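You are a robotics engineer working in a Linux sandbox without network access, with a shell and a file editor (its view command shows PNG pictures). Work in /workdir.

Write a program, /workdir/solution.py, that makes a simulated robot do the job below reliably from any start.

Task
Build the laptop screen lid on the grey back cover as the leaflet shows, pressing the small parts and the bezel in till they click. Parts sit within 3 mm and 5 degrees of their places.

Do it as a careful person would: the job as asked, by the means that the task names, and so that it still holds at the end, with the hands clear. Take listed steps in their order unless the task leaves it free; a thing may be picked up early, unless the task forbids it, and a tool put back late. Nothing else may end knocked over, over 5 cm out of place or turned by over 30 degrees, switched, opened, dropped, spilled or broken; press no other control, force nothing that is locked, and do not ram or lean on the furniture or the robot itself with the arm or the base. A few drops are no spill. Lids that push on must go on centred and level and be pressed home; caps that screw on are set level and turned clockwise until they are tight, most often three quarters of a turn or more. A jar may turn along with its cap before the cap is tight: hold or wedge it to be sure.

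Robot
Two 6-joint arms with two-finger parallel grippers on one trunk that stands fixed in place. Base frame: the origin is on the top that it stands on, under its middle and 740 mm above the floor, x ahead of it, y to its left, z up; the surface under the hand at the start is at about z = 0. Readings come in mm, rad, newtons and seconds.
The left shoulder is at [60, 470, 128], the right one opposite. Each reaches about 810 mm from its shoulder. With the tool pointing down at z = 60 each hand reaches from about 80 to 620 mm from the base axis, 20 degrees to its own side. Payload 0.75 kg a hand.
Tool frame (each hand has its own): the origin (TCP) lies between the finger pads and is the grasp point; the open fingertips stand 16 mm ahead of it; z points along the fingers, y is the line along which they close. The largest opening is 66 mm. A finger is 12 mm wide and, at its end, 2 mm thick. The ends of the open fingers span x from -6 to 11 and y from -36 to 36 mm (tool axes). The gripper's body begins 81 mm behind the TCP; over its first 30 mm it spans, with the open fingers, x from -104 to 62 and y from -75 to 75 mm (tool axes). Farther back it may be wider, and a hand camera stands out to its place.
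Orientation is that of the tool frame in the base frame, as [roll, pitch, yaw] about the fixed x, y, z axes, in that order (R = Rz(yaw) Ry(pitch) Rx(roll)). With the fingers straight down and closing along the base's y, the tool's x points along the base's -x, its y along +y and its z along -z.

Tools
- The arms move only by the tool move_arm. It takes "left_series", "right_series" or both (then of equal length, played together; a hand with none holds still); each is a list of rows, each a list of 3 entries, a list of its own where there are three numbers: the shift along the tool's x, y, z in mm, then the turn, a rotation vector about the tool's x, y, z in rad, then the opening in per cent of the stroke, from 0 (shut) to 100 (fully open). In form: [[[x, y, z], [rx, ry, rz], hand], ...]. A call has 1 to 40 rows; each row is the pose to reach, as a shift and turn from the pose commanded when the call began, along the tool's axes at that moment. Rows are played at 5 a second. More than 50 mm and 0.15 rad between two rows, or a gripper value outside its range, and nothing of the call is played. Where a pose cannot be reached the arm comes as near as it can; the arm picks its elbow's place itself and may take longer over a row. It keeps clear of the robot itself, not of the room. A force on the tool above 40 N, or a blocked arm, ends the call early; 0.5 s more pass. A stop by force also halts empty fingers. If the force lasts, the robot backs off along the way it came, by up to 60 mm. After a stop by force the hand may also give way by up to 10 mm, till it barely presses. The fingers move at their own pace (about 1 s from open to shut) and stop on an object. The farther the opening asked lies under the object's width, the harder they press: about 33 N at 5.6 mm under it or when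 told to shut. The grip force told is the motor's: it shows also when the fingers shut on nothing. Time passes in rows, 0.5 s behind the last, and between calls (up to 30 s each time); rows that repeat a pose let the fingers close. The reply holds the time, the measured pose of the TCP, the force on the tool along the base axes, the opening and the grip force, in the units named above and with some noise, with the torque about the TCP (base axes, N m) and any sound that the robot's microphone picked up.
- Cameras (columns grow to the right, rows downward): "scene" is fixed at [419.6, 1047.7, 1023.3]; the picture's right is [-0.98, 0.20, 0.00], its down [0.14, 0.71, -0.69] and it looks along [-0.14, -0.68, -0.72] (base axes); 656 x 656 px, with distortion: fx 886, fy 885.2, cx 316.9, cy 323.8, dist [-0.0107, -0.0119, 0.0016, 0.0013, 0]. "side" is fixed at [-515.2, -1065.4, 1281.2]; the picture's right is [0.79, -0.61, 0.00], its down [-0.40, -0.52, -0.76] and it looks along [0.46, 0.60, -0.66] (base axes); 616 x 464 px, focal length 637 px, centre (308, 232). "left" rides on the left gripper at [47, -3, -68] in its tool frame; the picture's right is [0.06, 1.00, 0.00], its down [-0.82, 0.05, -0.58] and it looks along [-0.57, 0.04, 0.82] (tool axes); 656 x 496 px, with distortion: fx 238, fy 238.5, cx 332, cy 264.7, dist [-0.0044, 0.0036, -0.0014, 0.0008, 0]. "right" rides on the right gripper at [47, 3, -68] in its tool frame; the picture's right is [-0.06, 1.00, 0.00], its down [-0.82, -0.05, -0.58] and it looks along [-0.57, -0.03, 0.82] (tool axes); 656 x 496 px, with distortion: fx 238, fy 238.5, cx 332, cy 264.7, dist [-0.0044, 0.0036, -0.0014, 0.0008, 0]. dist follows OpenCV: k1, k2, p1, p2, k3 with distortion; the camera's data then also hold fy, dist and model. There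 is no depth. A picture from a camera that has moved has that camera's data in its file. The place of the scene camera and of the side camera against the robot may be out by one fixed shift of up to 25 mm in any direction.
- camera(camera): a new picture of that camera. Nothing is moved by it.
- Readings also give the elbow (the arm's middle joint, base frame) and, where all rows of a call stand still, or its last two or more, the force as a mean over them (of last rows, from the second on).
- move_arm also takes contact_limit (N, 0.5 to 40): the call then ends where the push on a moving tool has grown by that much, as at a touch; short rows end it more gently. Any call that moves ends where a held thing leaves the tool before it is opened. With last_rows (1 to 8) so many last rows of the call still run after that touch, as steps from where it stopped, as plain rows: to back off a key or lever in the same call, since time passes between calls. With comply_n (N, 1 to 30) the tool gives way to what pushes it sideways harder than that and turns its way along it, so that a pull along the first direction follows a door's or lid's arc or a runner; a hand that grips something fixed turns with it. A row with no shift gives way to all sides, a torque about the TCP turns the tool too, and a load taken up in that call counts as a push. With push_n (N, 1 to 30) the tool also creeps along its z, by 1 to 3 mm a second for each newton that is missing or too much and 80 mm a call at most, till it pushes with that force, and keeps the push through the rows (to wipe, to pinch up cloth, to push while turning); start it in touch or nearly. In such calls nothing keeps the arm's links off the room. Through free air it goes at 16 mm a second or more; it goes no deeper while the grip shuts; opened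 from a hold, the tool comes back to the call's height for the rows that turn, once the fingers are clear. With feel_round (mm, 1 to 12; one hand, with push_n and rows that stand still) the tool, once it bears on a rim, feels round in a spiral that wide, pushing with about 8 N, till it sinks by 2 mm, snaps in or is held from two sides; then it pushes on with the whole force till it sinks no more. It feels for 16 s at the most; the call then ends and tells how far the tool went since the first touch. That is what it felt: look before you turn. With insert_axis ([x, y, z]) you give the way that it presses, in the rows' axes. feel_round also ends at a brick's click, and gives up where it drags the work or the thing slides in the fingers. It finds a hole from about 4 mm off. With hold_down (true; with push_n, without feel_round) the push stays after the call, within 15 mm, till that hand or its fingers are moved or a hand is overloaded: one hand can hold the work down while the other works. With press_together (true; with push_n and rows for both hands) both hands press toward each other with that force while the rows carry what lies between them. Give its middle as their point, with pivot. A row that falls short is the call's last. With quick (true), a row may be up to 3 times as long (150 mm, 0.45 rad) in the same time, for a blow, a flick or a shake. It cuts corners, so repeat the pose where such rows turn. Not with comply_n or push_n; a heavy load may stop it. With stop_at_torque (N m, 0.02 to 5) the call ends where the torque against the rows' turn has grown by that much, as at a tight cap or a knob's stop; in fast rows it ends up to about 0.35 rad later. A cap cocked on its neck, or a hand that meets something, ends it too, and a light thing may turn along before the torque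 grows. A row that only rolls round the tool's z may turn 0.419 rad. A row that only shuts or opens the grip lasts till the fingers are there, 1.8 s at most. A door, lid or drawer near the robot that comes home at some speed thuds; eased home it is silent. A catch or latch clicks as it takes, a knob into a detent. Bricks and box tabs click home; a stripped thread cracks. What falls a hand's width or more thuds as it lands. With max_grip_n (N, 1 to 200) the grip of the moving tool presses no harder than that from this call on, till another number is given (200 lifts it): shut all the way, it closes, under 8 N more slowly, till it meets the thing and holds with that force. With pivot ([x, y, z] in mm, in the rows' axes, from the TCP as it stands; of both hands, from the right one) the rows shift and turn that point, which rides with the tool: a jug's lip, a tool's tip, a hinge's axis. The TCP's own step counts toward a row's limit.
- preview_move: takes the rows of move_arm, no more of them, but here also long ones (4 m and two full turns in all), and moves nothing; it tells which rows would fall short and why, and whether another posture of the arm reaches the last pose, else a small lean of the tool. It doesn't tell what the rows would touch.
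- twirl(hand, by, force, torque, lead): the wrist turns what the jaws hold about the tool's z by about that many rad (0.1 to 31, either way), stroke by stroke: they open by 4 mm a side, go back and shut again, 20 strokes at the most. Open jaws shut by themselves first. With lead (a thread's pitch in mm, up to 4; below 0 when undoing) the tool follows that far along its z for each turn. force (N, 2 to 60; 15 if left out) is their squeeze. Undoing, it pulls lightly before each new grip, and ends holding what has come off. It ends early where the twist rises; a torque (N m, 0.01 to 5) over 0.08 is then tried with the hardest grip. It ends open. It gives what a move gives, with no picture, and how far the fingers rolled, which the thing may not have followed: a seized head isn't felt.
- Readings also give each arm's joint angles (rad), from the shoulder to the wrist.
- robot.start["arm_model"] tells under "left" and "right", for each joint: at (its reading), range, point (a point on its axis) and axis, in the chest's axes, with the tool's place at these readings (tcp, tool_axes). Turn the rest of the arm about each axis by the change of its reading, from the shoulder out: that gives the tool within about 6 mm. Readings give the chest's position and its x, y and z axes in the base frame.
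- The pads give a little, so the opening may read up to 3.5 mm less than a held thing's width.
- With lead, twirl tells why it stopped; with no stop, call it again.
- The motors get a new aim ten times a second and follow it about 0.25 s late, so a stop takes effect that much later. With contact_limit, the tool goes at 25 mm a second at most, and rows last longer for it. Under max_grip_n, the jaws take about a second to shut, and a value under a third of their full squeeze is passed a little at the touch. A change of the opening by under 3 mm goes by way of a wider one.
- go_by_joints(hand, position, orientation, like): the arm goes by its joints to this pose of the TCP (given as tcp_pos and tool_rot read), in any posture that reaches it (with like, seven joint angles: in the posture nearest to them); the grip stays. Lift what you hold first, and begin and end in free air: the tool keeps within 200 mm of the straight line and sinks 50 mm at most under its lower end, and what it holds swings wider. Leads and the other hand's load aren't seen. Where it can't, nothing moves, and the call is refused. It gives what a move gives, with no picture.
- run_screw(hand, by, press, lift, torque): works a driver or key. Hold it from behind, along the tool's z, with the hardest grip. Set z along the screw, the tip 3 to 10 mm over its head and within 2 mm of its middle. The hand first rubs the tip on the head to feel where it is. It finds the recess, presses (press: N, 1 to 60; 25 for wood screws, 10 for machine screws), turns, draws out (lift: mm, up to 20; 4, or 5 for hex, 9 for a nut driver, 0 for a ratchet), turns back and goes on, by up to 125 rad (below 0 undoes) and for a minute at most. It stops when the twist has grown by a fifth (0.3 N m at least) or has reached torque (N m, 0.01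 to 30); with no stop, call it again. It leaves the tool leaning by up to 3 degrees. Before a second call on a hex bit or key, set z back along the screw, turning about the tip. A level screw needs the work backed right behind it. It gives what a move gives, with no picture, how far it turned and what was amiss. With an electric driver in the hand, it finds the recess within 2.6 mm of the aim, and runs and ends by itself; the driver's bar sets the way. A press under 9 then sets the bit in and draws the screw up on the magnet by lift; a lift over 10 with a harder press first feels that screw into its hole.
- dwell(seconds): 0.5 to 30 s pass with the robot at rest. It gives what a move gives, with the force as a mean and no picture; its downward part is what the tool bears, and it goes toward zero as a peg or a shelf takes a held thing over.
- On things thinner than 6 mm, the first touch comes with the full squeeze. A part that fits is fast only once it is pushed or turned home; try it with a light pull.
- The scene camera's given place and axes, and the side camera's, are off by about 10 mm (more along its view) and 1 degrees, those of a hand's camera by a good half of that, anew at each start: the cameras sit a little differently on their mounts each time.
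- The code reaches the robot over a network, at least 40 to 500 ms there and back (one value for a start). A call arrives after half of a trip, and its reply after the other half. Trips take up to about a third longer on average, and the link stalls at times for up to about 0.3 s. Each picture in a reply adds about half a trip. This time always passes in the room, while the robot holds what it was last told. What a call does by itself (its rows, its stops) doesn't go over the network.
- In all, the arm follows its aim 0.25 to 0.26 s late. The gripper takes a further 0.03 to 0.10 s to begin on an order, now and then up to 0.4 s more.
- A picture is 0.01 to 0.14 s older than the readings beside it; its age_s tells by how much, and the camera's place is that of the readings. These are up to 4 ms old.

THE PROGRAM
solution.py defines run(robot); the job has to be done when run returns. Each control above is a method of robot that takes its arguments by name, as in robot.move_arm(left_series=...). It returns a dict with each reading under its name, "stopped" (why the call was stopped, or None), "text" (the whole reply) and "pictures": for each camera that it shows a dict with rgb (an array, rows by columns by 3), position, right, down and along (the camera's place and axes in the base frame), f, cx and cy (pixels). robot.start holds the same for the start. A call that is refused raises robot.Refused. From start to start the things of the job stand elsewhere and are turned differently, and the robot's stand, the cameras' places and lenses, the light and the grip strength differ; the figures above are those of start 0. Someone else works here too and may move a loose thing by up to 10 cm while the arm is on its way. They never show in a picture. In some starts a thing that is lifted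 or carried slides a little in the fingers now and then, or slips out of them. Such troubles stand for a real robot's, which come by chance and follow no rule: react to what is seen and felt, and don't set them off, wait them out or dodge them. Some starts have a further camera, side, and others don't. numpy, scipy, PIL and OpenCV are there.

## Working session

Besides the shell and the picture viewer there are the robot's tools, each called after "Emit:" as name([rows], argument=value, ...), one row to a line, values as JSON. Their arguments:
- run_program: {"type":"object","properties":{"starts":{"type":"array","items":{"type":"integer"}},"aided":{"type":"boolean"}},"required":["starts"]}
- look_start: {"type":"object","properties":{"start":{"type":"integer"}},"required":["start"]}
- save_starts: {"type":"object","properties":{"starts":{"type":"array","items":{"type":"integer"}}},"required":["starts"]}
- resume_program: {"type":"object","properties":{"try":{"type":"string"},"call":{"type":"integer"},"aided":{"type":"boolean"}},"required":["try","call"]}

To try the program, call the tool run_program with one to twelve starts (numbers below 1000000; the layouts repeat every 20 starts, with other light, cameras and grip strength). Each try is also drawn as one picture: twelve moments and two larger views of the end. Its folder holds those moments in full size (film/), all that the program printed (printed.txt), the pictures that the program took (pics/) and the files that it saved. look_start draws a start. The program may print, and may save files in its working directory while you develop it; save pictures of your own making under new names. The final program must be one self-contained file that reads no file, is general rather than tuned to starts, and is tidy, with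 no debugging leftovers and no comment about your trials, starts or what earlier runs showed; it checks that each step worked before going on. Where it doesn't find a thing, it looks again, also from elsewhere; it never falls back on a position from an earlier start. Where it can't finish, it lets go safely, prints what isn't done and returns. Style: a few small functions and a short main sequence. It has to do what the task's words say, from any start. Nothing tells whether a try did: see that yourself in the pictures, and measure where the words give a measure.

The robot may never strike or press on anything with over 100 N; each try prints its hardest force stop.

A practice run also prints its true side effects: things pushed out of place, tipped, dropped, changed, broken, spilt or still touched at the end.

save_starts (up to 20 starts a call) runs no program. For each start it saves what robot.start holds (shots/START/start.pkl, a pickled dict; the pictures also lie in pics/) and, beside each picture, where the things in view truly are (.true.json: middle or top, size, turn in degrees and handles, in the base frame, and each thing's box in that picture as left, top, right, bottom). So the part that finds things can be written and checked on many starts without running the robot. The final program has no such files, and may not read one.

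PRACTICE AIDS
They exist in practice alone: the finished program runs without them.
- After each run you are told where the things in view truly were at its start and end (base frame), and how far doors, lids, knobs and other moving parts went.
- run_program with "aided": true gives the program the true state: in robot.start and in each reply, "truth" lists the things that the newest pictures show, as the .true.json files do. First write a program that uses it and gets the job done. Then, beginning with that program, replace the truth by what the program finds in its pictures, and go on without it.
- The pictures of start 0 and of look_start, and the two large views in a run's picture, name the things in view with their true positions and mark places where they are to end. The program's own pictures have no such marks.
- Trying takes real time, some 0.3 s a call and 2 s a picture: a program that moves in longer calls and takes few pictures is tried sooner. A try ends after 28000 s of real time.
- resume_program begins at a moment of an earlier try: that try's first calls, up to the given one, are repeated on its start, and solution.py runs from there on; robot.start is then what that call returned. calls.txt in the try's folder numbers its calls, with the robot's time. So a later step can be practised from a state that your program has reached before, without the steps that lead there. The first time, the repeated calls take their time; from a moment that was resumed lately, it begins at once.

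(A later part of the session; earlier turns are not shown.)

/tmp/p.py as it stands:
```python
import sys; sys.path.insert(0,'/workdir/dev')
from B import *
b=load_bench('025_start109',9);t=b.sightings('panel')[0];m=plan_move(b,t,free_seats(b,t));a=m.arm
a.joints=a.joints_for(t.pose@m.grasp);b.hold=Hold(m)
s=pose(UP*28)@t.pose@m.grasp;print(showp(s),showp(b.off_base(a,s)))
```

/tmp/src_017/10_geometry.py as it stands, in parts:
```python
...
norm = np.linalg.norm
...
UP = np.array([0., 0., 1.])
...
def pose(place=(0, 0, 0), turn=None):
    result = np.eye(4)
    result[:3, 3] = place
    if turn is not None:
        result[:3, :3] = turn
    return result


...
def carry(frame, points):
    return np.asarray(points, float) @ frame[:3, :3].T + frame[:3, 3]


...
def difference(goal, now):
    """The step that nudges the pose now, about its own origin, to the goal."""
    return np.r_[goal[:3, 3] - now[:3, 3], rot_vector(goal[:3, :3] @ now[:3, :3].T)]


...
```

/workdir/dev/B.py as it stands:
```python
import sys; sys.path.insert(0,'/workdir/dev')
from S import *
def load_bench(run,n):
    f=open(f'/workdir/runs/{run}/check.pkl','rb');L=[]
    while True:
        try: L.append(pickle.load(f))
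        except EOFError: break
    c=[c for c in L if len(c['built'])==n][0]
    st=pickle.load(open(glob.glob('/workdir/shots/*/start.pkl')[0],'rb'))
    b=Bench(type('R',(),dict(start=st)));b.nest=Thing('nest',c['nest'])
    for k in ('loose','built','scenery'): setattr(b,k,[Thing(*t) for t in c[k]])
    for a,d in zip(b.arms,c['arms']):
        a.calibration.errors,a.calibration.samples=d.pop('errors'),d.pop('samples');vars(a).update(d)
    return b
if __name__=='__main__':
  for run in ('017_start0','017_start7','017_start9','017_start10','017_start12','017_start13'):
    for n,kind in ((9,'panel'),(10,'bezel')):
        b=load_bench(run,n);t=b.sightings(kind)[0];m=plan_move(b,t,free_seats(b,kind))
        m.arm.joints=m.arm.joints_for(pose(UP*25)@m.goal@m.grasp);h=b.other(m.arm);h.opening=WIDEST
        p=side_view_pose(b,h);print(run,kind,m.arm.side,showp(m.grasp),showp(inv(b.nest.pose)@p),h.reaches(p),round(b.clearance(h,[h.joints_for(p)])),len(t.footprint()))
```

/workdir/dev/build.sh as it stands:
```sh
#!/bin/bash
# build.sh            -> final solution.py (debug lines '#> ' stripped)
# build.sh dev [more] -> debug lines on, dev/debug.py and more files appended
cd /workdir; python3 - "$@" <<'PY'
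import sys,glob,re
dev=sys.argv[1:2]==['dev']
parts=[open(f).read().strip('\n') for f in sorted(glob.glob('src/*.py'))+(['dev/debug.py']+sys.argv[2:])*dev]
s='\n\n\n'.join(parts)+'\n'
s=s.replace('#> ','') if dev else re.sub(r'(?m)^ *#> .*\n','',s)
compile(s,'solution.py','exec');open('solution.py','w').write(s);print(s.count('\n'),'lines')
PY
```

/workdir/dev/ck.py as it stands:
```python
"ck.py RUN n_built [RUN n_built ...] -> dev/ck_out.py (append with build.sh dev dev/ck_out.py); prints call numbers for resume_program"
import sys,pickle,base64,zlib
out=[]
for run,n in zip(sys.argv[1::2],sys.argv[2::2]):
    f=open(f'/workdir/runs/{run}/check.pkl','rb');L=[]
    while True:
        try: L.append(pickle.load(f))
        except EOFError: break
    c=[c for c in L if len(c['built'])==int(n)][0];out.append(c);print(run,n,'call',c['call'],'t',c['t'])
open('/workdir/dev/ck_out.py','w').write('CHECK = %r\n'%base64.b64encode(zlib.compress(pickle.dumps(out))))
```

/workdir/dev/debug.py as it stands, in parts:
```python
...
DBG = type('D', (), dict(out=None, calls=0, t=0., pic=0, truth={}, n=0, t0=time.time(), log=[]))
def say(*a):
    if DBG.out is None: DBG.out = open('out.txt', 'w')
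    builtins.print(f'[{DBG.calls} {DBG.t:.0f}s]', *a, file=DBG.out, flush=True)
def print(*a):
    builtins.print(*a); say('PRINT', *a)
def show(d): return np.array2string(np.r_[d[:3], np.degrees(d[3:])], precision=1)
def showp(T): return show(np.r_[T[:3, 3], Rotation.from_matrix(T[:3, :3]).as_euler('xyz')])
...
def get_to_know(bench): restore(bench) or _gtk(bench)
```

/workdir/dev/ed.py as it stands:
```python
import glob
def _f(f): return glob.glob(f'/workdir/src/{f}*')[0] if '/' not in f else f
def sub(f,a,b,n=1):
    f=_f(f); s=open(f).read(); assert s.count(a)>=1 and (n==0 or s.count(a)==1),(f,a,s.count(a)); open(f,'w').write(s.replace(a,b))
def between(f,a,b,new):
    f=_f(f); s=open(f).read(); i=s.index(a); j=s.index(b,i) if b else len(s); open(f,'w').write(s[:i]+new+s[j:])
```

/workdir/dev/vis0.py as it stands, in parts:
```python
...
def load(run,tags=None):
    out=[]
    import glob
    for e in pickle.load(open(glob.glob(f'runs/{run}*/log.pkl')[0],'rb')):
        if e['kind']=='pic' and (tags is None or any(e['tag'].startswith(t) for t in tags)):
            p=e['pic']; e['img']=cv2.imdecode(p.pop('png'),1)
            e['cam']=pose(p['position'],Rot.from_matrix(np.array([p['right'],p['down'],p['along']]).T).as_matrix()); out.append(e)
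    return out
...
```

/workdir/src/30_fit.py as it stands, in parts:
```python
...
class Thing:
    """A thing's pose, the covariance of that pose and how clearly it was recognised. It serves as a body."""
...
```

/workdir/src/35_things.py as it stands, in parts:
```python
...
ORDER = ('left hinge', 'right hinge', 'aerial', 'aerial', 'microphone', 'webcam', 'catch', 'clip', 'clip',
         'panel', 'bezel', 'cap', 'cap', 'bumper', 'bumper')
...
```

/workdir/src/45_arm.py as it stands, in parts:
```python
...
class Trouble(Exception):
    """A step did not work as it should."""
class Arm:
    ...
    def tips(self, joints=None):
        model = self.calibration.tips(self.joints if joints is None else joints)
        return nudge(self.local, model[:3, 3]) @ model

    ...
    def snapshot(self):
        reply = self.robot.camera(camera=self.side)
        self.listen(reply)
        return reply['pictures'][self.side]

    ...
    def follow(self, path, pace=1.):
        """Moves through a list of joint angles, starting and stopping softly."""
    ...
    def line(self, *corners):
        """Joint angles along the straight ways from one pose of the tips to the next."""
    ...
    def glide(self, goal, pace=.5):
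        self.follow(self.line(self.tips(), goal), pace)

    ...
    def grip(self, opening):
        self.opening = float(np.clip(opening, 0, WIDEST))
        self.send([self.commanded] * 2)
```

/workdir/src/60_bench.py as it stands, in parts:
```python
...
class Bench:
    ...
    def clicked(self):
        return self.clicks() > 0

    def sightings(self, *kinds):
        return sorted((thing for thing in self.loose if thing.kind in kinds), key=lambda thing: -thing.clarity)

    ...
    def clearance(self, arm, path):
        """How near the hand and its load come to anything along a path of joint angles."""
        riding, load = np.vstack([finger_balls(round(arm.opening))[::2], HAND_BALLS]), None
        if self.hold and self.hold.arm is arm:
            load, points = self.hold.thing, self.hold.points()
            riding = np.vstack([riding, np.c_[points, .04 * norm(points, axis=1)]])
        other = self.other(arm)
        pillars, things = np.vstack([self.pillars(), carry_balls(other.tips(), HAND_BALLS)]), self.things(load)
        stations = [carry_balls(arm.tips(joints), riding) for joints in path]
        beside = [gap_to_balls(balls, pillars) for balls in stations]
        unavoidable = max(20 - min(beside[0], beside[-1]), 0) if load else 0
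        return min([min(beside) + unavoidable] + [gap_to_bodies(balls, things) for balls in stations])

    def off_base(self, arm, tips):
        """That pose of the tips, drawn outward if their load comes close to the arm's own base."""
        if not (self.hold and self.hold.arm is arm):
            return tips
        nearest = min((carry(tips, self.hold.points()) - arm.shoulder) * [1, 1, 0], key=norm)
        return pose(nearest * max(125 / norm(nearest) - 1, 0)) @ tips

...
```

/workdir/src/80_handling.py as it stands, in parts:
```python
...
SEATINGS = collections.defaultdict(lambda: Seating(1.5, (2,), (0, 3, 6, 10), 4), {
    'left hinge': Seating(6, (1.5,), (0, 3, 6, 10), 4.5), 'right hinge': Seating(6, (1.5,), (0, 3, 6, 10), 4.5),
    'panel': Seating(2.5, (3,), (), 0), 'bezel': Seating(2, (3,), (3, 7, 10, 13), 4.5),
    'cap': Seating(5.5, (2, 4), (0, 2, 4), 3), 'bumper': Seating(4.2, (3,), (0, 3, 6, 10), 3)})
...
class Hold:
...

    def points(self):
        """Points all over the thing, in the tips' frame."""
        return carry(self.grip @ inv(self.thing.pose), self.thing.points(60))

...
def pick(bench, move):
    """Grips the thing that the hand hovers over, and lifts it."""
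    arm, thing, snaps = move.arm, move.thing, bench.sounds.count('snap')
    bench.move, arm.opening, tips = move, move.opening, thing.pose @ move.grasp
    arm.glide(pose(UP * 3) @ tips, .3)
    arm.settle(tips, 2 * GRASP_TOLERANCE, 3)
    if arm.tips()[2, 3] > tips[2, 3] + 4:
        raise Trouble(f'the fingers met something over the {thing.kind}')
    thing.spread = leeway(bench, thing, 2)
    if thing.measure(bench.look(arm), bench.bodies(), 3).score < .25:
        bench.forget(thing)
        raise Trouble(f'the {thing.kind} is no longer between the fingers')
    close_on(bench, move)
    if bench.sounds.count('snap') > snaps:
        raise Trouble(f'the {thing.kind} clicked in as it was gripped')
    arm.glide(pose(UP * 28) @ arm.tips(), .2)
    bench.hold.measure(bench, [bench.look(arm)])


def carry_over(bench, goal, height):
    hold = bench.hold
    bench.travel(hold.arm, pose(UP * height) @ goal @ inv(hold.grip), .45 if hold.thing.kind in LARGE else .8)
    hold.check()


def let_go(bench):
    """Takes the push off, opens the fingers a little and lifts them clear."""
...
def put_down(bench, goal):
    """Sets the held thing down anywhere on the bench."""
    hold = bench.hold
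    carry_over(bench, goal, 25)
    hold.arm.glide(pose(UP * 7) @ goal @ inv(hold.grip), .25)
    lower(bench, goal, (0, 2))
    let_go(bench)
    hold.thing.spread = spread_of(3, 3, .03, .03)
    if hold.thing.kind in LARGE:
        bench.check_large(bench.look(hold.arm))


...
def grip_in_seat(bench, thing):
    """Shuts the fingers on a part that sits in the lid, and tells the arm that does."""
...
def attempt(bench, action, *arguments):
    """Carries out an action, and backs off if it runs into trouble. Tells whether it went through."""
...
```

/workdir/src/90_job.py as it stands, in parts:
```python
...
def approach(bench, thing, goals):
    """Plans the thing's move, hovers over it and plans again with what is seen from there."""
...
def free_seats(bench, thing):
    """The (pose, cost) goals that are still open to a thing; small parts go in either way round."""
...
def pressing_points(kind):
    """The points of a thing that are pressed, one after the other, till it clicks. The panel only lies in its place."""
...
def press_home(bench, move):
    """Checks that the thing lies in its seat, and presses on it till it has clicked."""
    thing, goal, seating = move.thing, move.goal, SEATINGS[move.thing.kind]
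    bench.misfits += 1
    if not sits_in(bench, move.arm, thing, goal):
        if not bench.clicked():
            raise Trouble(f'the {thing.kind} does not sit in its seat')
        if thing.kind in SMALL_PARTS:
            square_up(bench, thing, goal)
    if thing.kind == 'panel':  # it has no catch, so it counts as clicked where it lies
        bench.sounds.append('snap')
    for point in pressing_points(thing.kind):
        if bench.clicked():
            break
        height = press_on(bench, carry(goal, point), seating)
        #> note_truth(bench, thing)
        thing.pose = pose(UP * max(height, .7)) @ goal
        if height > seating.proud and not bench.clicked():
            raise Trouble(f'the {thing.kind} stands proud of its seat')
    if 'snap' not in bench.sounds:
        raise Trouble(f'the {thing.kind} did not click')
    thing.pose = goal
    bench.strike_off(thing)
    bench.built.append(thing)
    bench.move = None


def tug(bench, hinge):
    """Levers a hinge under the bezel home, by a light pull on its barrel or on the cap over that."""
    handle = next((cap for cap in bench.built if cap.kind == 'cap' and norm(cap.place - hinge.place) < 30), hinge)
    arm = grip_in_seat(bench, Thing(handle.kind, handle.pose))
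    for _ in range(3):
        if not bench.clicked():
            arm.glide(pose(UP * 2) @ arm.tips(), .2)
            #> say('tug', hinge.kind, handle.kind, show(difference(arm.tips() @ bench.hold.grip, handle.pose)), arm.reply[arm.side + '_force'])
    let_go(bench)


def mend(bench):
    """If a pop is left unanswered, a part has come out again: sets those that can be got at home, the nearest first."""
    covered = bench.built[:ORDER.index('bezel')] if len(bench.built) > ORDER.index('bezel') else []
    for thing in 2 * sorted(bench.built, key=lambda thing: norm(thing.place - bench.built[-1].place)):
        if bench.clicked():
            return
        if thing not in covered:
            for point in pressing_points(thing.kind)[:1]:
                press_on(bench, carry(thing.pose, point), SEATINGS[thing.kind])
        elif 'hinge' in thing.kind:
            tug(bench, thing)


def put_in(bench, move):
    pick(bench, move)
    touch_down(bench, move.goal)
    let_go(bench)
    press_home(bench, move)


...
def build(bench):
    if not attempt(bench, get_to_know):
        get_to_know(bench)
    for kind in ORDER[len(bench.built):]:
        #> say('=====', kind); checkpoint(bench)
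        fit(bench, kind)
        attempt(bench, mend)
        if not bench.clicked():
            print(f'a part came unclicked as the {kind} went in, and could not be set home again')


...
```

```bash
cd /workdir && python3 - <<'E'
import sys; sys.path.insert(0,'dev')
from ed import *
between('90_', 'def tug(', 'def put_in(', '''def tug(bench, hinge):
    """Levers a hinge under the bezel home, by a light pull on the leaf that sticks out."""
    arm, clicks = grip_in_seat(bench, Thing('hinge leaf', hinge.pose)), bench.clicks()
    for _ in range(3):
        if not bench.clicked() and bench.clicks() <= clicks:
            arm.glide(pose(UP * 1.6) @ arm.tips(), .2)
            #> say('tug', hinge.kind, show(difference(arm.tips() @ bench.hold.grip, hinge.pose)), arm.reply[arm.side + '_force'])
    arm.grip(arm.width + 6)
    let_go(bench)


def mend(bench):
    """If a pop is left unanswered, a part has come out again: sets those that can be got at home, the nearest first."""
    covered = bench.built[:ORDER.index('bezel')] if len(bench.built) > ORDER.index('bezel') else []
    suspects = sorted((thing for thing in bench.built if thing not in covered or 'hinge' in thing.kind),
                      key=lambda thing: norm(thing.place - bench.built[-1].place))
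    for thing in 2 * suspects[:2] + 2 * suspects:
        bench.failed = []
        if bench.clicked():
            return
        if thing in covered:
            attempt(bench, tug, thing)
        elif thing.kind != 'panel':
            attempt(bench, press_on, carry(thing.pose, pressing_points(thing.kind)[0]), SEATINGS[thing.kind])


''')
sub('90_', "        attempt(bench, mend)\n", "        mend(bench)\n")
sub('90_', """            raise Trouble(f'the {thing.kind} stands proud of its seat')
""", """            raise Trouble(f'the {thing.kind} stands proud of its seat')
        if 'snap' in bench.sounds:
            break
""")
E
cat > dev/x_pop.py <<'E'
def build(bench):
    get_to_know(bench)
    bench.sounds[:] = ['pop'] if DBG.calls == 605 else ['snap', 'pop']
    mend(bench); say('MENDED', bench.sounds)
E
./dev/build.sh dev dev/ck_out.py dev/x_pop.py
```

```text
2101 lines
```

Emit:
resume_program(try="028_start129", call=605, aided=true)

```text
start 129: the program ran to its end; ended at 1449 s after 81 calls; force stops 0; side effects: none; picture: runs/030_start129/film.png
truly, at the start (base frame, mm): new display panel middle [235.0, 320.0, 21.0], turned -5.0 degrees; left lid hinge middle [518.0, 101.0, 5.0], turned -180.0 degrees; hinge cap middle [188.0, -125.0, 4.0], turned -58.0 degrees; copper aerial middle [491.0, 257.0, 3.0], turned -73.0 degrees; white wire clip middle [408.0, 277.0, 3.0], turned 135.0 degrees; right lid hinge middle [281.0, -189.0, 5.0], turned -90.0 degrees; hinge cap middle [204.0, 31.0, 4.0], turned 168.0 degrees; copper aerial middle [518.0, -321.0, 3.0], turned 67.0 degrees; white wire clip middle [515.0, -235.0, 3.0], turned 88.0 degrees; green webcam board middle [192.0, 136.0, 3.0], turned 17.0 degrees; pink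 microphone middle [155.0, -169.0, 3.0], turned 89.0 degrees; gold lid catch middle [423.0, -192.0, 3.0], turned -79.0 degrees; new black bezel middle [342.0, -389.0, 14.0], turned 1.0 degrees; red bumper middle [201.0, -56.0, 4.0], turned 165.0 degrees; red bumper middle [441.0, -300.0, 4.0], turned -60.0 degrees; grey back cover middle [363.0, 0.0, 11.0], turned -90.0 degrees
truly, at the end (base frame, mm): new display panel middle [366.0, 0.0, 23.0], turned -90.0 degrees; left lid hinge middle [308.0, 115.0, 14.0], turned -90.0 degrees; hinge cap middle [253.0, -113.0, 16.0], turned -90.0 degrees; right lid hinge middle [309.0, -116.0, 14.0], turned -89.0 degrees; hinge cap middle [252.0, 111.0, 16.0], turned 89.0 degrees; new black bezel middle [363.0, 0.0, 14.0], turned -90.0 degrees; red bumper middle [201.0, -56.0, 4.0], turned 165.0 degrees; red bumper middle [441.0, -300.0, 4.0], turned -60.0 degrees; thumb nut middle [388.0, 732.0, 63.0], turned -90.0 degrees; red brace middle [388.0, 800.0, 52.0], turned -90.0 degrees; drive caddy middle [388.0, 800.0, 43.0], turned -90.0 degrees; blue air duct middle [410.0, 800.0, 27.0], turned -90.0 degrees; open computer case middle [388.0, 800.0, 32.0], turned -90.0 degrees; thumb nut middle [388.0, 868.0, 63.0], turned -90.0 degrees
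not fitted: bumper, bumper
```

```bash
cd /workdir && grep -vE "loose|fix|large|see|travel" runs/030_start129/out.txt | cut -c1-130 | sed 's/  */ /g'
```

```text
[0 0s] restored 605 1291.5 1291.5
[605 0s] pose now - then [ 0.2 -0.1 0. 0. 0. 0. ]
[605 0s] pose now - then [ 0.2 0.7 -0.6 0. 0.1 0. ]
[612 1308s] poke [-110.7 -112. 20. ] 0 [ 0.6 0.2 0.7 0.1 -0.3 -0. ] [-1.1, -3.7, 4.6]
[613 1310s] poke [-110.7 -112. 20. ] 2 [ 0.6 0.3 0.6 -0.2 -0.2 -0. ] [-1.8, -2.5, 6.4]
[614 1312s] poke [-110.7 -112. 20. ] 4 [ 0.7 0.7 0.5 -0. -0.1 0. ] [-0.9, -1.6, 12.0]
[621 1324s] at grasp [ 0.1 -0.7 0.6 -0.4 -0.1 0.1] bias [ 0. -1.5 3.8 1. -2.5 -0.9]
[622 1325s] width 20.9
[623 1328s] TEXT heard: snap
[623 1328s] tug right hinge [-0.2 0.1 0.6 0.2 0.1 -0.1] [-1.1, -0.9, -1.0]
[632 1343s] poke [-110.7 -112. 20. ] 0 [ 0.1 0.4 0.7 0.1 0. -0.1] [-0.6, -1.3, 1.8]
[633 1345s] poke [-110.7 -112. 20. ] 2 [ 0.1 0.5 0.5 -0. 0.2 -0.1] [-1.5, -3.7, 6.1]
[634 1347s] poke [-110.7 -112. 20. ] 4 [ 0.1 0.5 0.5 -0. 0.2 -0.1] [-1.1, -1.0, 10.8]
[640 1357s] at grasp [-0.7 0.4 -0. 0.6 0.2 0.2] bias [-0.2 -2.9 5. 1. -2.3 -1.3]
[641 1359s] width 20.9
[642 1361s] tug right hinge [-0.6 -0.2 0.2 -0.4 0.2 -0.1] [1.5, 1.3, -1.3]
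[643 1363s] tug right hinge [-0.5 -0.1 0.8 -0.4 0.1 -0.1] [1.2, 2.6, -2.1]
[644 1365s] tug right hinge [-0.5 -0.2 1.1 -0.4 0.1 -0.1] [0.8, 2.4, -2.9]
[652 1378s] poke [-110.7 -112. 20. ] 0 [ 0.7 0.7 0.9 0.6 0.2 -0. ] [0.2, 0.0, 3.6]
[653 1381s] poke [-110.7 -112. 20. ] 2 [ 0.7 0.7 0.9 0.6 0.2 -0. ] [-1.6, -1.8, 7.8]
[654 1383s] poke [-110.7 -112. 20. ] 4 [ 0.7 0.7 0.8 0.5 0.3 -0. ] [-1.1, -3.4, 12.0]
[661 1394s] at grasp [ 0. -0. -0.3 -0.3 0.2 -0.1] bias [-0.3 -1.9 3.3 0.9 -0.3 0.2]
[662 1396s] width 20.9
[663 1398s] tug right hinge [ 0.1 -0.5 0. 0.2 0.1 0.2] [0.8, 3.1, -2.8]
[664 1400s] tug right hinge [ 0. -0.6 0.4 0.2 0.1 0.3] [0.2, 2.2, -2.4]
[665 1402s] tug right hinge [ 0.1 -0.6 0.5 0.2 0.2 0.3] [0.9, 3.2, -2.6]
[673 1417s] poke [-86. 0. 18.1] 3 [ 0.4 1.2 0.5 -0.3 -0. 0.2] [0.3, 0.0, 10.1]
[674 1419s] poke [-86. 0. 18.1] 7 [ 0.3 1.3 0.4 -0.4 0. 0.2] [-2.4, -3.8, 17.3]
[675 1421s] poke [-86. 0. 18.1] 10 [ 0.3 1.4 0.3 -0.4 0.1 0.2] [-2.1, -4.0, 20.2]
[676 1424s] poke [-86. 0. 18.1] 13 [ 0.3 1.5 0.3 -0.7 0.1 0.2] [-3.1, -5.2, 26.1]
[683 1441s] TEXT heard: snap
[683 1441s] poke [-110.7 112. 20. ] 0 [ 0.7 -2.4 -0. -0.1 0.1 0.1] [-0.9, 2.2, 4.6]
[685 1444s] MENDED ['pop', 'snap', 'snap']
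[686 1449s] PRINT not fitted: bumper, bumper
[686 1449s] END ['pop', 'snap', 'snap'] real 188 cpu 3
```

```bash
cd /workdir && cat > dev/x_tilt.py <<'E'
def tr(bench, arm):
    arm.snapshot(); say('T', showp(arm.tips()), np.round(arm.joints, 2).tolist(), '; '.join(f"{t['centre']} {t['foot_top_z']} y{t['yaw']} t{t['tilt']}" for t in DBG.last if 'panel' in t['name']).replace('.0', ''), arm.reply[arm.side + '_force'], arm.reply[arm.side + '_wrist_torque'], arm.width)
def build(bench):
    get_to_know(bench)
    thing = bench.sightings('panel')[0]
    move = approach(bench, thing, free_seats(bench, thing)); pick(bench, move)
    arm = move.arm; follow = arm.follow; tr(bench, arm)
    def pieces(path, pace):
        for k in range(0, len(path), 3):
            follow(path[k:k + 3], pace); tr(bench, arm); arm.robot.camera(camera='scene')
    arm.follow = pieces
    carry_over(bench, move.goal, 25)
    arm.follow = follow
E
python3 dev/ck.py 028_start129 9; ./dev/build.sh dev dev/ck_out.py dev/x_tilt.py
```

```text
028_start129 9 call 306 t 713.7
2110 lines
```

Emit:
resume_program(try="028_start129", call=306, aided=true)

```text
start 129: the program ran to its end; ended at 783 s after 43 calls; force stops 0; side effects: none; picture: runs/031_start129/film.png
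truly, at the start (base frame, mm): new display panel middle [235.0, 320.0, 21.0], turned -5.0 degrees; left lid hinge middle [518.0, 101.0, 5.0], turned -180.0 degrees; hinge cap middle [188.0, -125.0, 4.0], turned -58.0 degrees; copper aerial middle [491.0, 257.0, 3.0], turned -73.0 degrees; white wire clip middle [408.0, 277.0, 3.0], turned 135.0 degrees; right lid hinge middle [281.0, -189.0, 5.0], turned -90.0 degrees; hinge cap middle [204.0, 31.0, 4.0], turned 168.0 degrees; copper aerial middle [518.0, -321.0, 3.0], turned 67.0 degrees; white wire clip middle [515.0, -235.0, 3.0], turned 88.0 degrees; green webcam board middle [192.0, 136.0, 3.0], turned 17.0 degrees; pink microphone middle [155.0, -169.0, 3.0], turned 89.0 degrees; gold lid catch middle [423.0, -192.0, 3.0], turned -79.0 degrees; new black bezel middle [342.0, -389.0, 14.0], turned 1.0 degrees; red bumper middle [201.0, -56.0, 4.0], turned 165.0 degrees; red bumper middle [441.0, -300.0, 4.0], turned -60.0 degrees; grey back cover middle [363.0, 0.0, 11.0], turned -90.0 degrees
truly, at the end (base frame, mm): new display panel middle [364.0, 1.0, 25.0], turned -91.0 degrees; left lid hinge middle [308.0, 116.0, 14.0], turned -90.0 degrees; hinge cap middle [188.0, -125.0, 4.0], turned -58.0 degrees; copper aerial middle [454.0, 86.0, 12.0], turned -90.0 degrees; white wire clip middle [274.0, 55.0, 12.0], turned 90.0 degrees; right lid hinge middle [309.0, -115.0, 14.0], turned -89.0 degrees; hinge cap middle [204.0, 31.0, 4.0], turned 168.0 degrees; copper aerial middle [455.0, -84.0, 12.0], turned -90.0 degrees; white wire clip middle [274.0, -55.0, 12.0], turned -90.0 degrees; green webcam board middle [454.0, 1.0, 12.0], turned -89.0 degrees; pink microphone middle [454.0, 47.0, 12.0],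 turned 90.0 degrees; gold lid catch middle [455.0, -45.0, 12.0], turned -90.0 degrees; new black bezel middle [342.0, -389.0, 14.0], turned 1.0 degrees; red bumper middle [201.0, -56.0, 4.0], turned 165.0 degrees; drive caddy middle [388.0, 800.0, 43.0], turned -90.0 degrees; blue air duct middle [410.0, 800.0, 27.0], turned -90.0 degrees
not fitted: panel, bezel, cap, cap, bumper, bumper
```

```bash
cd /workdir && grep -E " T |travel|restored" runs/031_start129/out.txt | cut -c1-260 | sed 's/  */ /g'
```

```text
[0 0s] restored 306 713.7 713.7
[306 0s] travel left [174.4 327.1 53. 4.4 11. -97.7] [26.] off [0, 0]
[316 729s] T [173.6 326.8 40. 4.3 10.5 -97.3] [-1.23, -0.34, 2.56, 0.2, 1.05, 0.39] [235, 320, 46] [28, 64] y-5 t3 [1.1, 0.5, -4.0] [-0.12, 0.2, -0.09] 1.2
[316 729s] travel left [379.3 69.3 44.6 1.4 10.1 177.4] [14. 34.] off [22, 0]
[318 733s] T [187.6 314.8 49.8 3.8 10.9 -97.2] [-1.17, -0.3, 2.49, 0.2, 1.09, 0.45] [249, 310, 57] [30, 84] y-5 t7 [-0.9, 1.5, -7.2] [-0.28, 0.09, 0.01] 1.2
[321 736s] T [ 203.1 295. 64.1 3.9 10.5 -103.1] [-1.15, -0.27, 2.4, 0.21, 1.12, 0.57] [264, 282, 70] [33, 107] y-11 t15 [0.4, -1.4, -2.4] [-0.02, 0.22, -0.02] 1.2
[324 741s] T [ 245. 242.7 63.3 3.3 10.3 -121.7] [-1.1, -0.1, 2.23, 0.24, 1.06, 0.93] [298, 207, 68] [33, 104] y-29 t16 [0.8, -1.5, -3.1] [0.07, 0.09, -0.04] 1.2
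[327 745s] T [ 286.6 189.9 63.3 2.6 10.2 -140. ] [-1.06, 0.07, 2.03, 0.25, 1.04, 1.29] [325, 136, 67] [33, 101] y-47 t16 [1.4, -0.9, -2.2] [0.13, 0.07, -0.06] 1.2
[330 750s] T [ 324.2 137.3 62.4 1.7 9.9 -158.4] [-1.02, 0.22, 1.81, 0.23, 1.05, 1.66] [342, 71, 65] [32, 98] y-66 t16 [-0.9, -1.1, -2.2] [0.2, 0.08, 0.1] 1.2
[333 754s] T [ 365.2 86.1 62.2 1.4 9.9 -176.6] [-0.99, 0.39, 1.56, 0.2, 1.08, 2.03] [360, 16, 65] [33, 97] y-84 t16 [1.6, -2.6, -2.0] [0.19, 0.01, 0.03] 1.2
[336 757s] T [379.2 72.7 52. 1. 9.9 177.4] [-0.97, 0.45, 1.5, 0.18, 1.07, 2.16] [366, 4, 54] [20, 88] y-90 t16 [-0.8, 1.6, -1.5] [0.2, 0.0, -0.05] 1.2
[339 761s] T [377.8 71.8 42. 0.9 9.9 177.2] [-0.98, 0.47, 1.51, 0.19, 1.05, 2.15] [364, 3, 44] [11, 78] y-90 t16 [-2.2, 2.4, -2.7] [0.07, -0.06, 0.03] 1.2
[348 779s] travel left [275. 470. 200. 0. 0. -91.7] [19.] off [0, 0]
```

```bash
cd /workdir && ls runs/031_start129/pics | grep png | tr '\n' ' '; python3 - <<'E'
import cv2,numpy as np,glob,json
fs=['runs/028_start129/pics/000_scene.png']+sorted(f for f in glob.glob('runs/031_start129/pics/*scene.png') if '000_' not in f)[:3]
ims=[]
for f in fs:
    j=json.load(open(f[:-4]+'.json'));d=np.array([130,410,40])-j['position'];u=j['cx']+j['f']*(d@j['right'])/(d@j['along']);v=j['cy']+j['f']*(d@j['down'])/(d@j['along']);print(u,v)
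    a=cv2.copyMakeBorder(cv2.imread(f),200,200,200,200,0);u=int(u)+200;v=int(v)+200
    c=cv2.resize(a[v-80:v+80,u-100:u+100],None,fx=3,fy=3,interpolation=cv2.INTER_CUBIC);ims.append((255*(c/255)**.6).astype('u1'))
cv2.imwrite('view/a.png',np.vstack([np.hstack(ims[:2]),np.hstack(ims[2:])]))
E
```

```text
348_left.png 351_left.png 355_left.png 356_left.png 358_left.png 359_scene.png 361_left.png 362_scene.png 364_left.png 365_scene.png 367_left.png 368_scene.png 370_left.png 371_scene.png 373_left.png 374_scene.png 376_left.png 377_scene.png 379_left.png 380_scene.png 89.19239830732462 293.7783784303225
89.19239830732462 293.7783784303225
89.19239830732462 293.7783784303225
89.19239830732462 293.7783784303225
```

View /workdir/view/a.png

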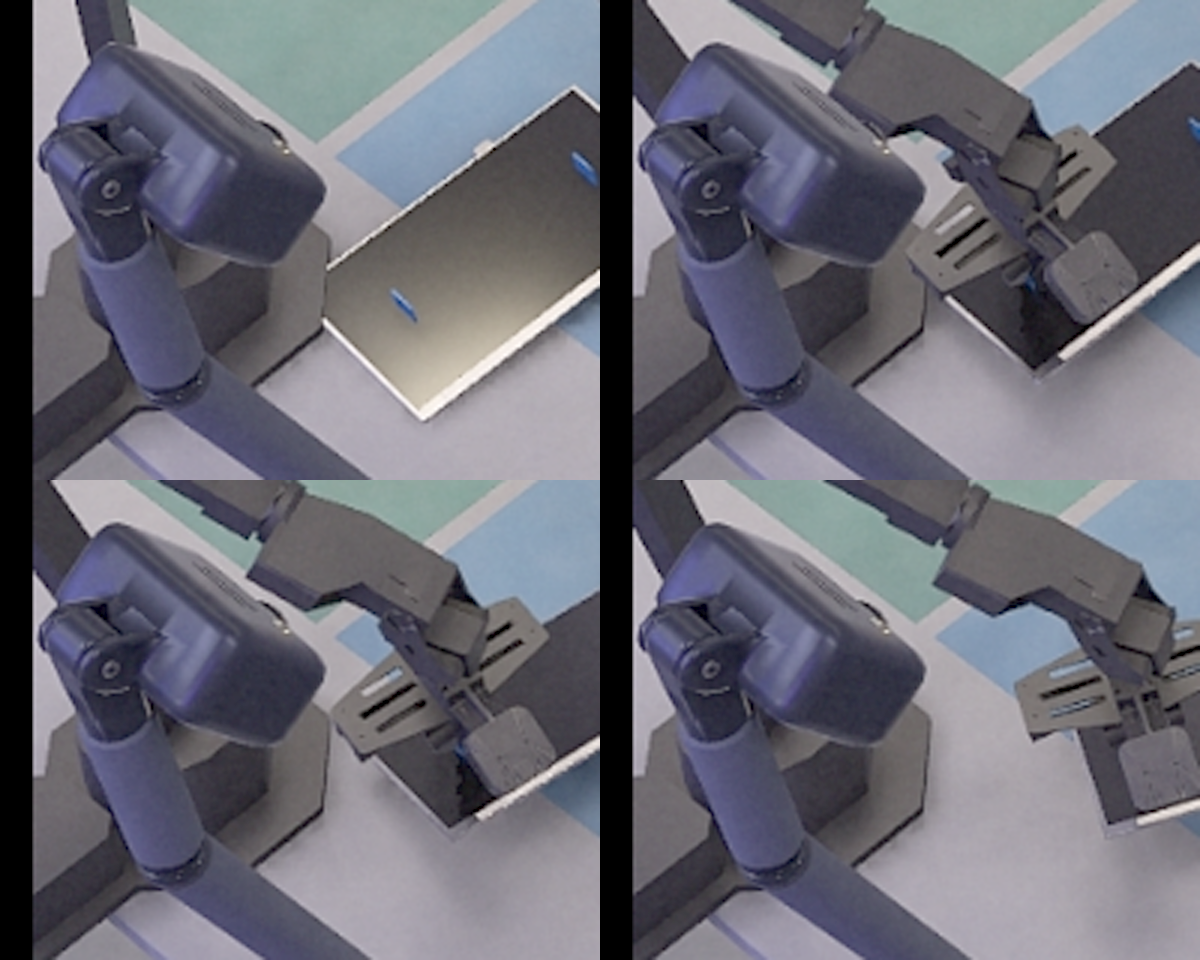

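```bash
cd /workdir && python3 - <<'E'
import sys; sys.path.insert(0,'dev')
from ed import *
sub('60_', '''drawn outward if their load comes close to the arm's own base."""''', '''drawn outward if their load would lie under or over the arm's base plate."""''')
sub('60_', '''self.hold.points()) - arm.shoulder) * [1, 1, 0], key=norm)
        return pose(nearest * max(125 /''', '''self.hold.points(1000)) - arm.shoulder) * [1, 1, 0], key=norm)
        return pose(nearest * max(130 /''')
sub('60_', "self.hold.thing, self.hold.points()", "self.hold.thing, self.hold.points(60)")
sub('80_', "    def points(self):", "    def points(self, count):")
sub('80_', "self.thing.points(60))", "self.thing.points(count))")
sub('80_', """    arm.glide(pose(UP * 28) @ arm.tips(), .2)
    bench.hold.measure""", """    low = pose(UP * 15) @ arm.tips()
    arm.follow(arm.line(arm.tips(), low, bench.off_base(arm, low), pose(UP * 13) @ bench.off_base(arm, low)), .2)
    bench.hold.measure""")
sub('80_', """    carry_over(bench, goal, 25)
    hold.arm.glide(pose(UP * 7)""", """    carry_over(bench, goal, 20)
    hold.arm.glide(pose(UP * 7)""")
E
python3 /tmp/p.py;  ./dev/build.sh dev dev/ck_out.py dev/x_tilt.py
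```

```text
[171.5 343.4  44.5   4.5  21.6 -96.8] [206.4 320.9  44.5   4.5  21.6 -96.8]
2111 lines
```

Emit:
resume_program(try="028_start129", call=306, aided=true)

```text
start 129: the program ran to its end; ended at 778 s after 39 calls; force stops 0; side effects: none; picture: runs/032_start129/film.png
truly, at the start (base frame, mm): new display panel middle [235.0, 320.0, 21.0], turned -5.0 degrees; left lid hinge middle [518.0, 101.0, 5.0], turned -180.0 degrees; hinge cap middle [188.0, -125.0, 4.0], turned -58.0 degrees; copper aerial middle [491.0, 257.0, 3.0], turned -73.0 degrees; white wire clip middle [408.0, 277.0, 3.0], turned 135.0 degrees; right lid hinge middle [281.0, -189.0, 5.0], turned -90.0 degrees; hinge cap middle [204.0, 31.0, 4.0], turned 168.0 degrees; copper aerial middle [518.0, -321.0, 3.0], turned 67.0 degrees; white wire clip middle [515.0, -235.0, 3.0], turned 88.0 degrees; green webcam board middle [192.0, 136.0, 3.0], turned 17.0 degrees; pink microphone middle [155.0, -169.0, 3.0], turned 89.0 degrees; gold lid catch middle [423.0, -192.0, 3.0], turned -79.0 degrees; new black bezel middle [342.0, -389.0, 14.0], turned 1.0 degrees; red bumper middle [201.0, -56.0, 4.0], turned 165.0 degrees; red bumper middle [441.0, -300.0, 4.0], turned -60.0 degrees; grey back cover middle [363.0, 0.0, 11.0], turned -90.0 degrees
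truly, at the end (base frame, mm): new display panel middle [364.0, 3.0, 26.0], turned -90.0 degrees; left lid hinge middle [309.0, 115.0, 14.0], turned -90.0 degrees; hinge cap middle [188.0, -125.0, 4.0], turned -58.0 degrees; copper aerial middle [455.0, 85.0, 12.0], turned -90.0 degrees; white wire clip middle [275.0, 55.0, 12.0], turned 90.0 degrees; right lid hinge middle [309.0, -116.0, 14.0], turned -89.0 degrees; hinge cap middle [204.0, 31.0, 4.0], turned 168.0 degrees; copper aerial middle [455.0, -85.0, 12.0], turned -90.0 degrees; white wire clip middle [275.0, -55.0, 12.0], turned -90.0 degrees; green webcam board middle [455.0, 0.0, 12.0], turned -89.0 degrees; pink microphone middle [455.0, 46.0, 12.0], turned 90.0 degrees; gold lid catch middle [455.0, -46.0, 12.0], turned -90.0 degrees; new black bezel middle [342.0, -389.0, 14.0], turned 1.0 degrees; red bumper middle [201.0, -56.0, 4.0], turned 165.0 degrees; drive caddy middle [388.0, 800.0, 43.0], turned -90.0 degrees; blue air duct middle [410.0, 800.0, 27.0], turned -90.0 degrees
not fitted: panel, bezel, cap, cap, bumper, bumper
```

```bash
cd /workdir && grep -E " T |travel|restored" runs/032_start129/out.txt | cut -c1-260 | sed 's/  */ /g'; grep -B12 -A3 "PRINT" runs/028_start136/out.txt | grep -vE "loose|large" | cut -c1-300 | sed 's/  */ /g'
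```

```text
[0 0s] restored 306 713.7 713.7
[306 0s] travel left [174.4 327.1 53. 4.4 11. -97.7] [26.] off [0, 0]
[316 730s] T [195.9 308.6 41.2 4. 10.5 -97.3] [-1.15, -0.25, 2.48, 0.21, 1.04, 0.46] [258, 304, 47] [29, 64] y-5 t3 [-0.2, 2.3, -1.7] [0.05, 0.22, -0.05] 1.2
[316 730s] travel left [378.8 69.3 45. 1.4 10. 177.3] [14. 33.] off [2, 0]
[318 733s] T [199.7 305.5 65.1 4.3 10.3 -97.6] [-1.14, -0.3, 2.43, 0.2, 1.13, 0.49] [261, 297, 73] [42, 104] y-8 t9 [4.0, -2.0, -3.9] [-0.08, 0.04, -0.28] 1.4
[321 737s] T [ 226.2 270.8 63.8 3.2 10.8 -110.5] [-1.11, -0.17, 2.31, 0.23, 1.1, 0.73] [285, 249, 68] [44, 93] y-18 t7 [0.9, -0.9, -2.5] [-0.03, 0.2, -0.06] 1.2
[324 741s] T [ 269.7 216.3 62.9 2.7 10.4 -130.1] [-1.07, -0.0, 2.12, 0.25, 1.05, 1.11] [317, 172, 67] [42, 91] y-38 t8 [0.5, -0.9, -2.3] [0.16, 0.11, -0.03] 1.2
[327 746s] T [ 309.3 159.8 62. 2.1 10. -149.7] [-1.03, 0.16, 1.91, 0.24, 1.04, 1.49] [338, 100, 65] [42, 87] y-57 t8 [0.4, -0.2, -2.1] [0.12, 0.09, 0.01] 1.2
[330 750s] T [ 348.7 106.5 61.7 1.1 9.5 -170. ] [-1.0, 0.33, 1.66, 0.2, 1.07, 1.9] [353, 37, 63] [40, 87] y-77 t9 [-1.5, -0.1, -2.5] [0.16, 0.03, 0.09] 1.2
[333 754s] T [377.8 71.6 61.8 0.9 9.6 177.1] [-0.97, 0.44, 1.47, 0.18, 1.11, 2.17] [365, 2, 63] [40, 87] y-90 t9 [1.8, -1.9, -1.8] [0.17, 0.06, -0.04] 1.2
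[336 757s] T [378.7 71.1 40.9 1. 9.8 177.3] [-0.97, 0.47, 1.5, 0.19, 1.05, 2.15] [366, 2, 42] [19, 66] y-90 t8 [1.5, -2.4, -1.5] [0.25, -0.05, -0.02] 1.2
[344 773s] travel left [275. 470. 200. 0. 0. -91.7] [20.] off [0, 0]
[453 959s] TOUCH cap [-0.2 0. -0.5 -0.6 0.4 -0.1]
[458 966s] fix right 458 0.68/672 [-0. 0.7 0.4 -0.4 0.1 -0. ]
[458 966s] see cap 458 0.78/53 [-0.3 0.2 -0.6 0.2 0.6 0.6] [-110.7 -112. 12.7 0. 0. -0. ]
[458 966s] SITS cap 0.77 [0. 0. 0.7 0. 0. 0. ]
[458 966s] TRUE cap [-110. -112. 12. 0. 0. 180.] tilt 0 [12.0, 20.0] est-true [-0.7 0. 0.7] cover [array([0., 0.])]
[458 966s] ===== bumper
[458 966s] == move bumper left 10.8 grasp [ -0. 2. 6.3 0. 38. -90. ] from [51.3 36.8 -0.3 0. 0. 99.9] to [404.5 171.2 14. 0. 0. -0.2]
[458 966s] travel right [ 275. -470. 200. 0. 0. -68.9] [31.] off [0, 0]
[459 971s] travel left [49.4 36.5 46. -0. 38. 9.9] [ 6. 3. 5. 2. 16.] off [0, 0]
[461 976s] see bumper 461 0.82/29 [ 0. -0. -0. 0. 0. -0.9] [-262.9 -4.8 -0. 0. -0. 106.6]
[462 978s] TEXT left hand out of reach, approached as far as the arm can: row 2 (row 2: the arm would meet the robot's body; short by 12.0 mm and 0.035 rad)
[462 978s] PRINT the left arm was stopped: out of reach
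[463 980s] == move bumper right 5.9 grasp [ -0. 2. 6.3 0. 38. -90. ] from [ 51.2 41.5 -0. 0. -0. 106.4] to [403.7 -80.8 14. 0. 0. -0.2]
[463 980s] travel left [275. 470. 200. 0. 0. 62.7] [ 7. 5. 14. 12. 17.] off [0, 0]
[464 985s] travel right [49.3 40.9 46.2 0. 38. 16.5] [ 9. 7. -20. -23. 19.] off [0, 0]
```

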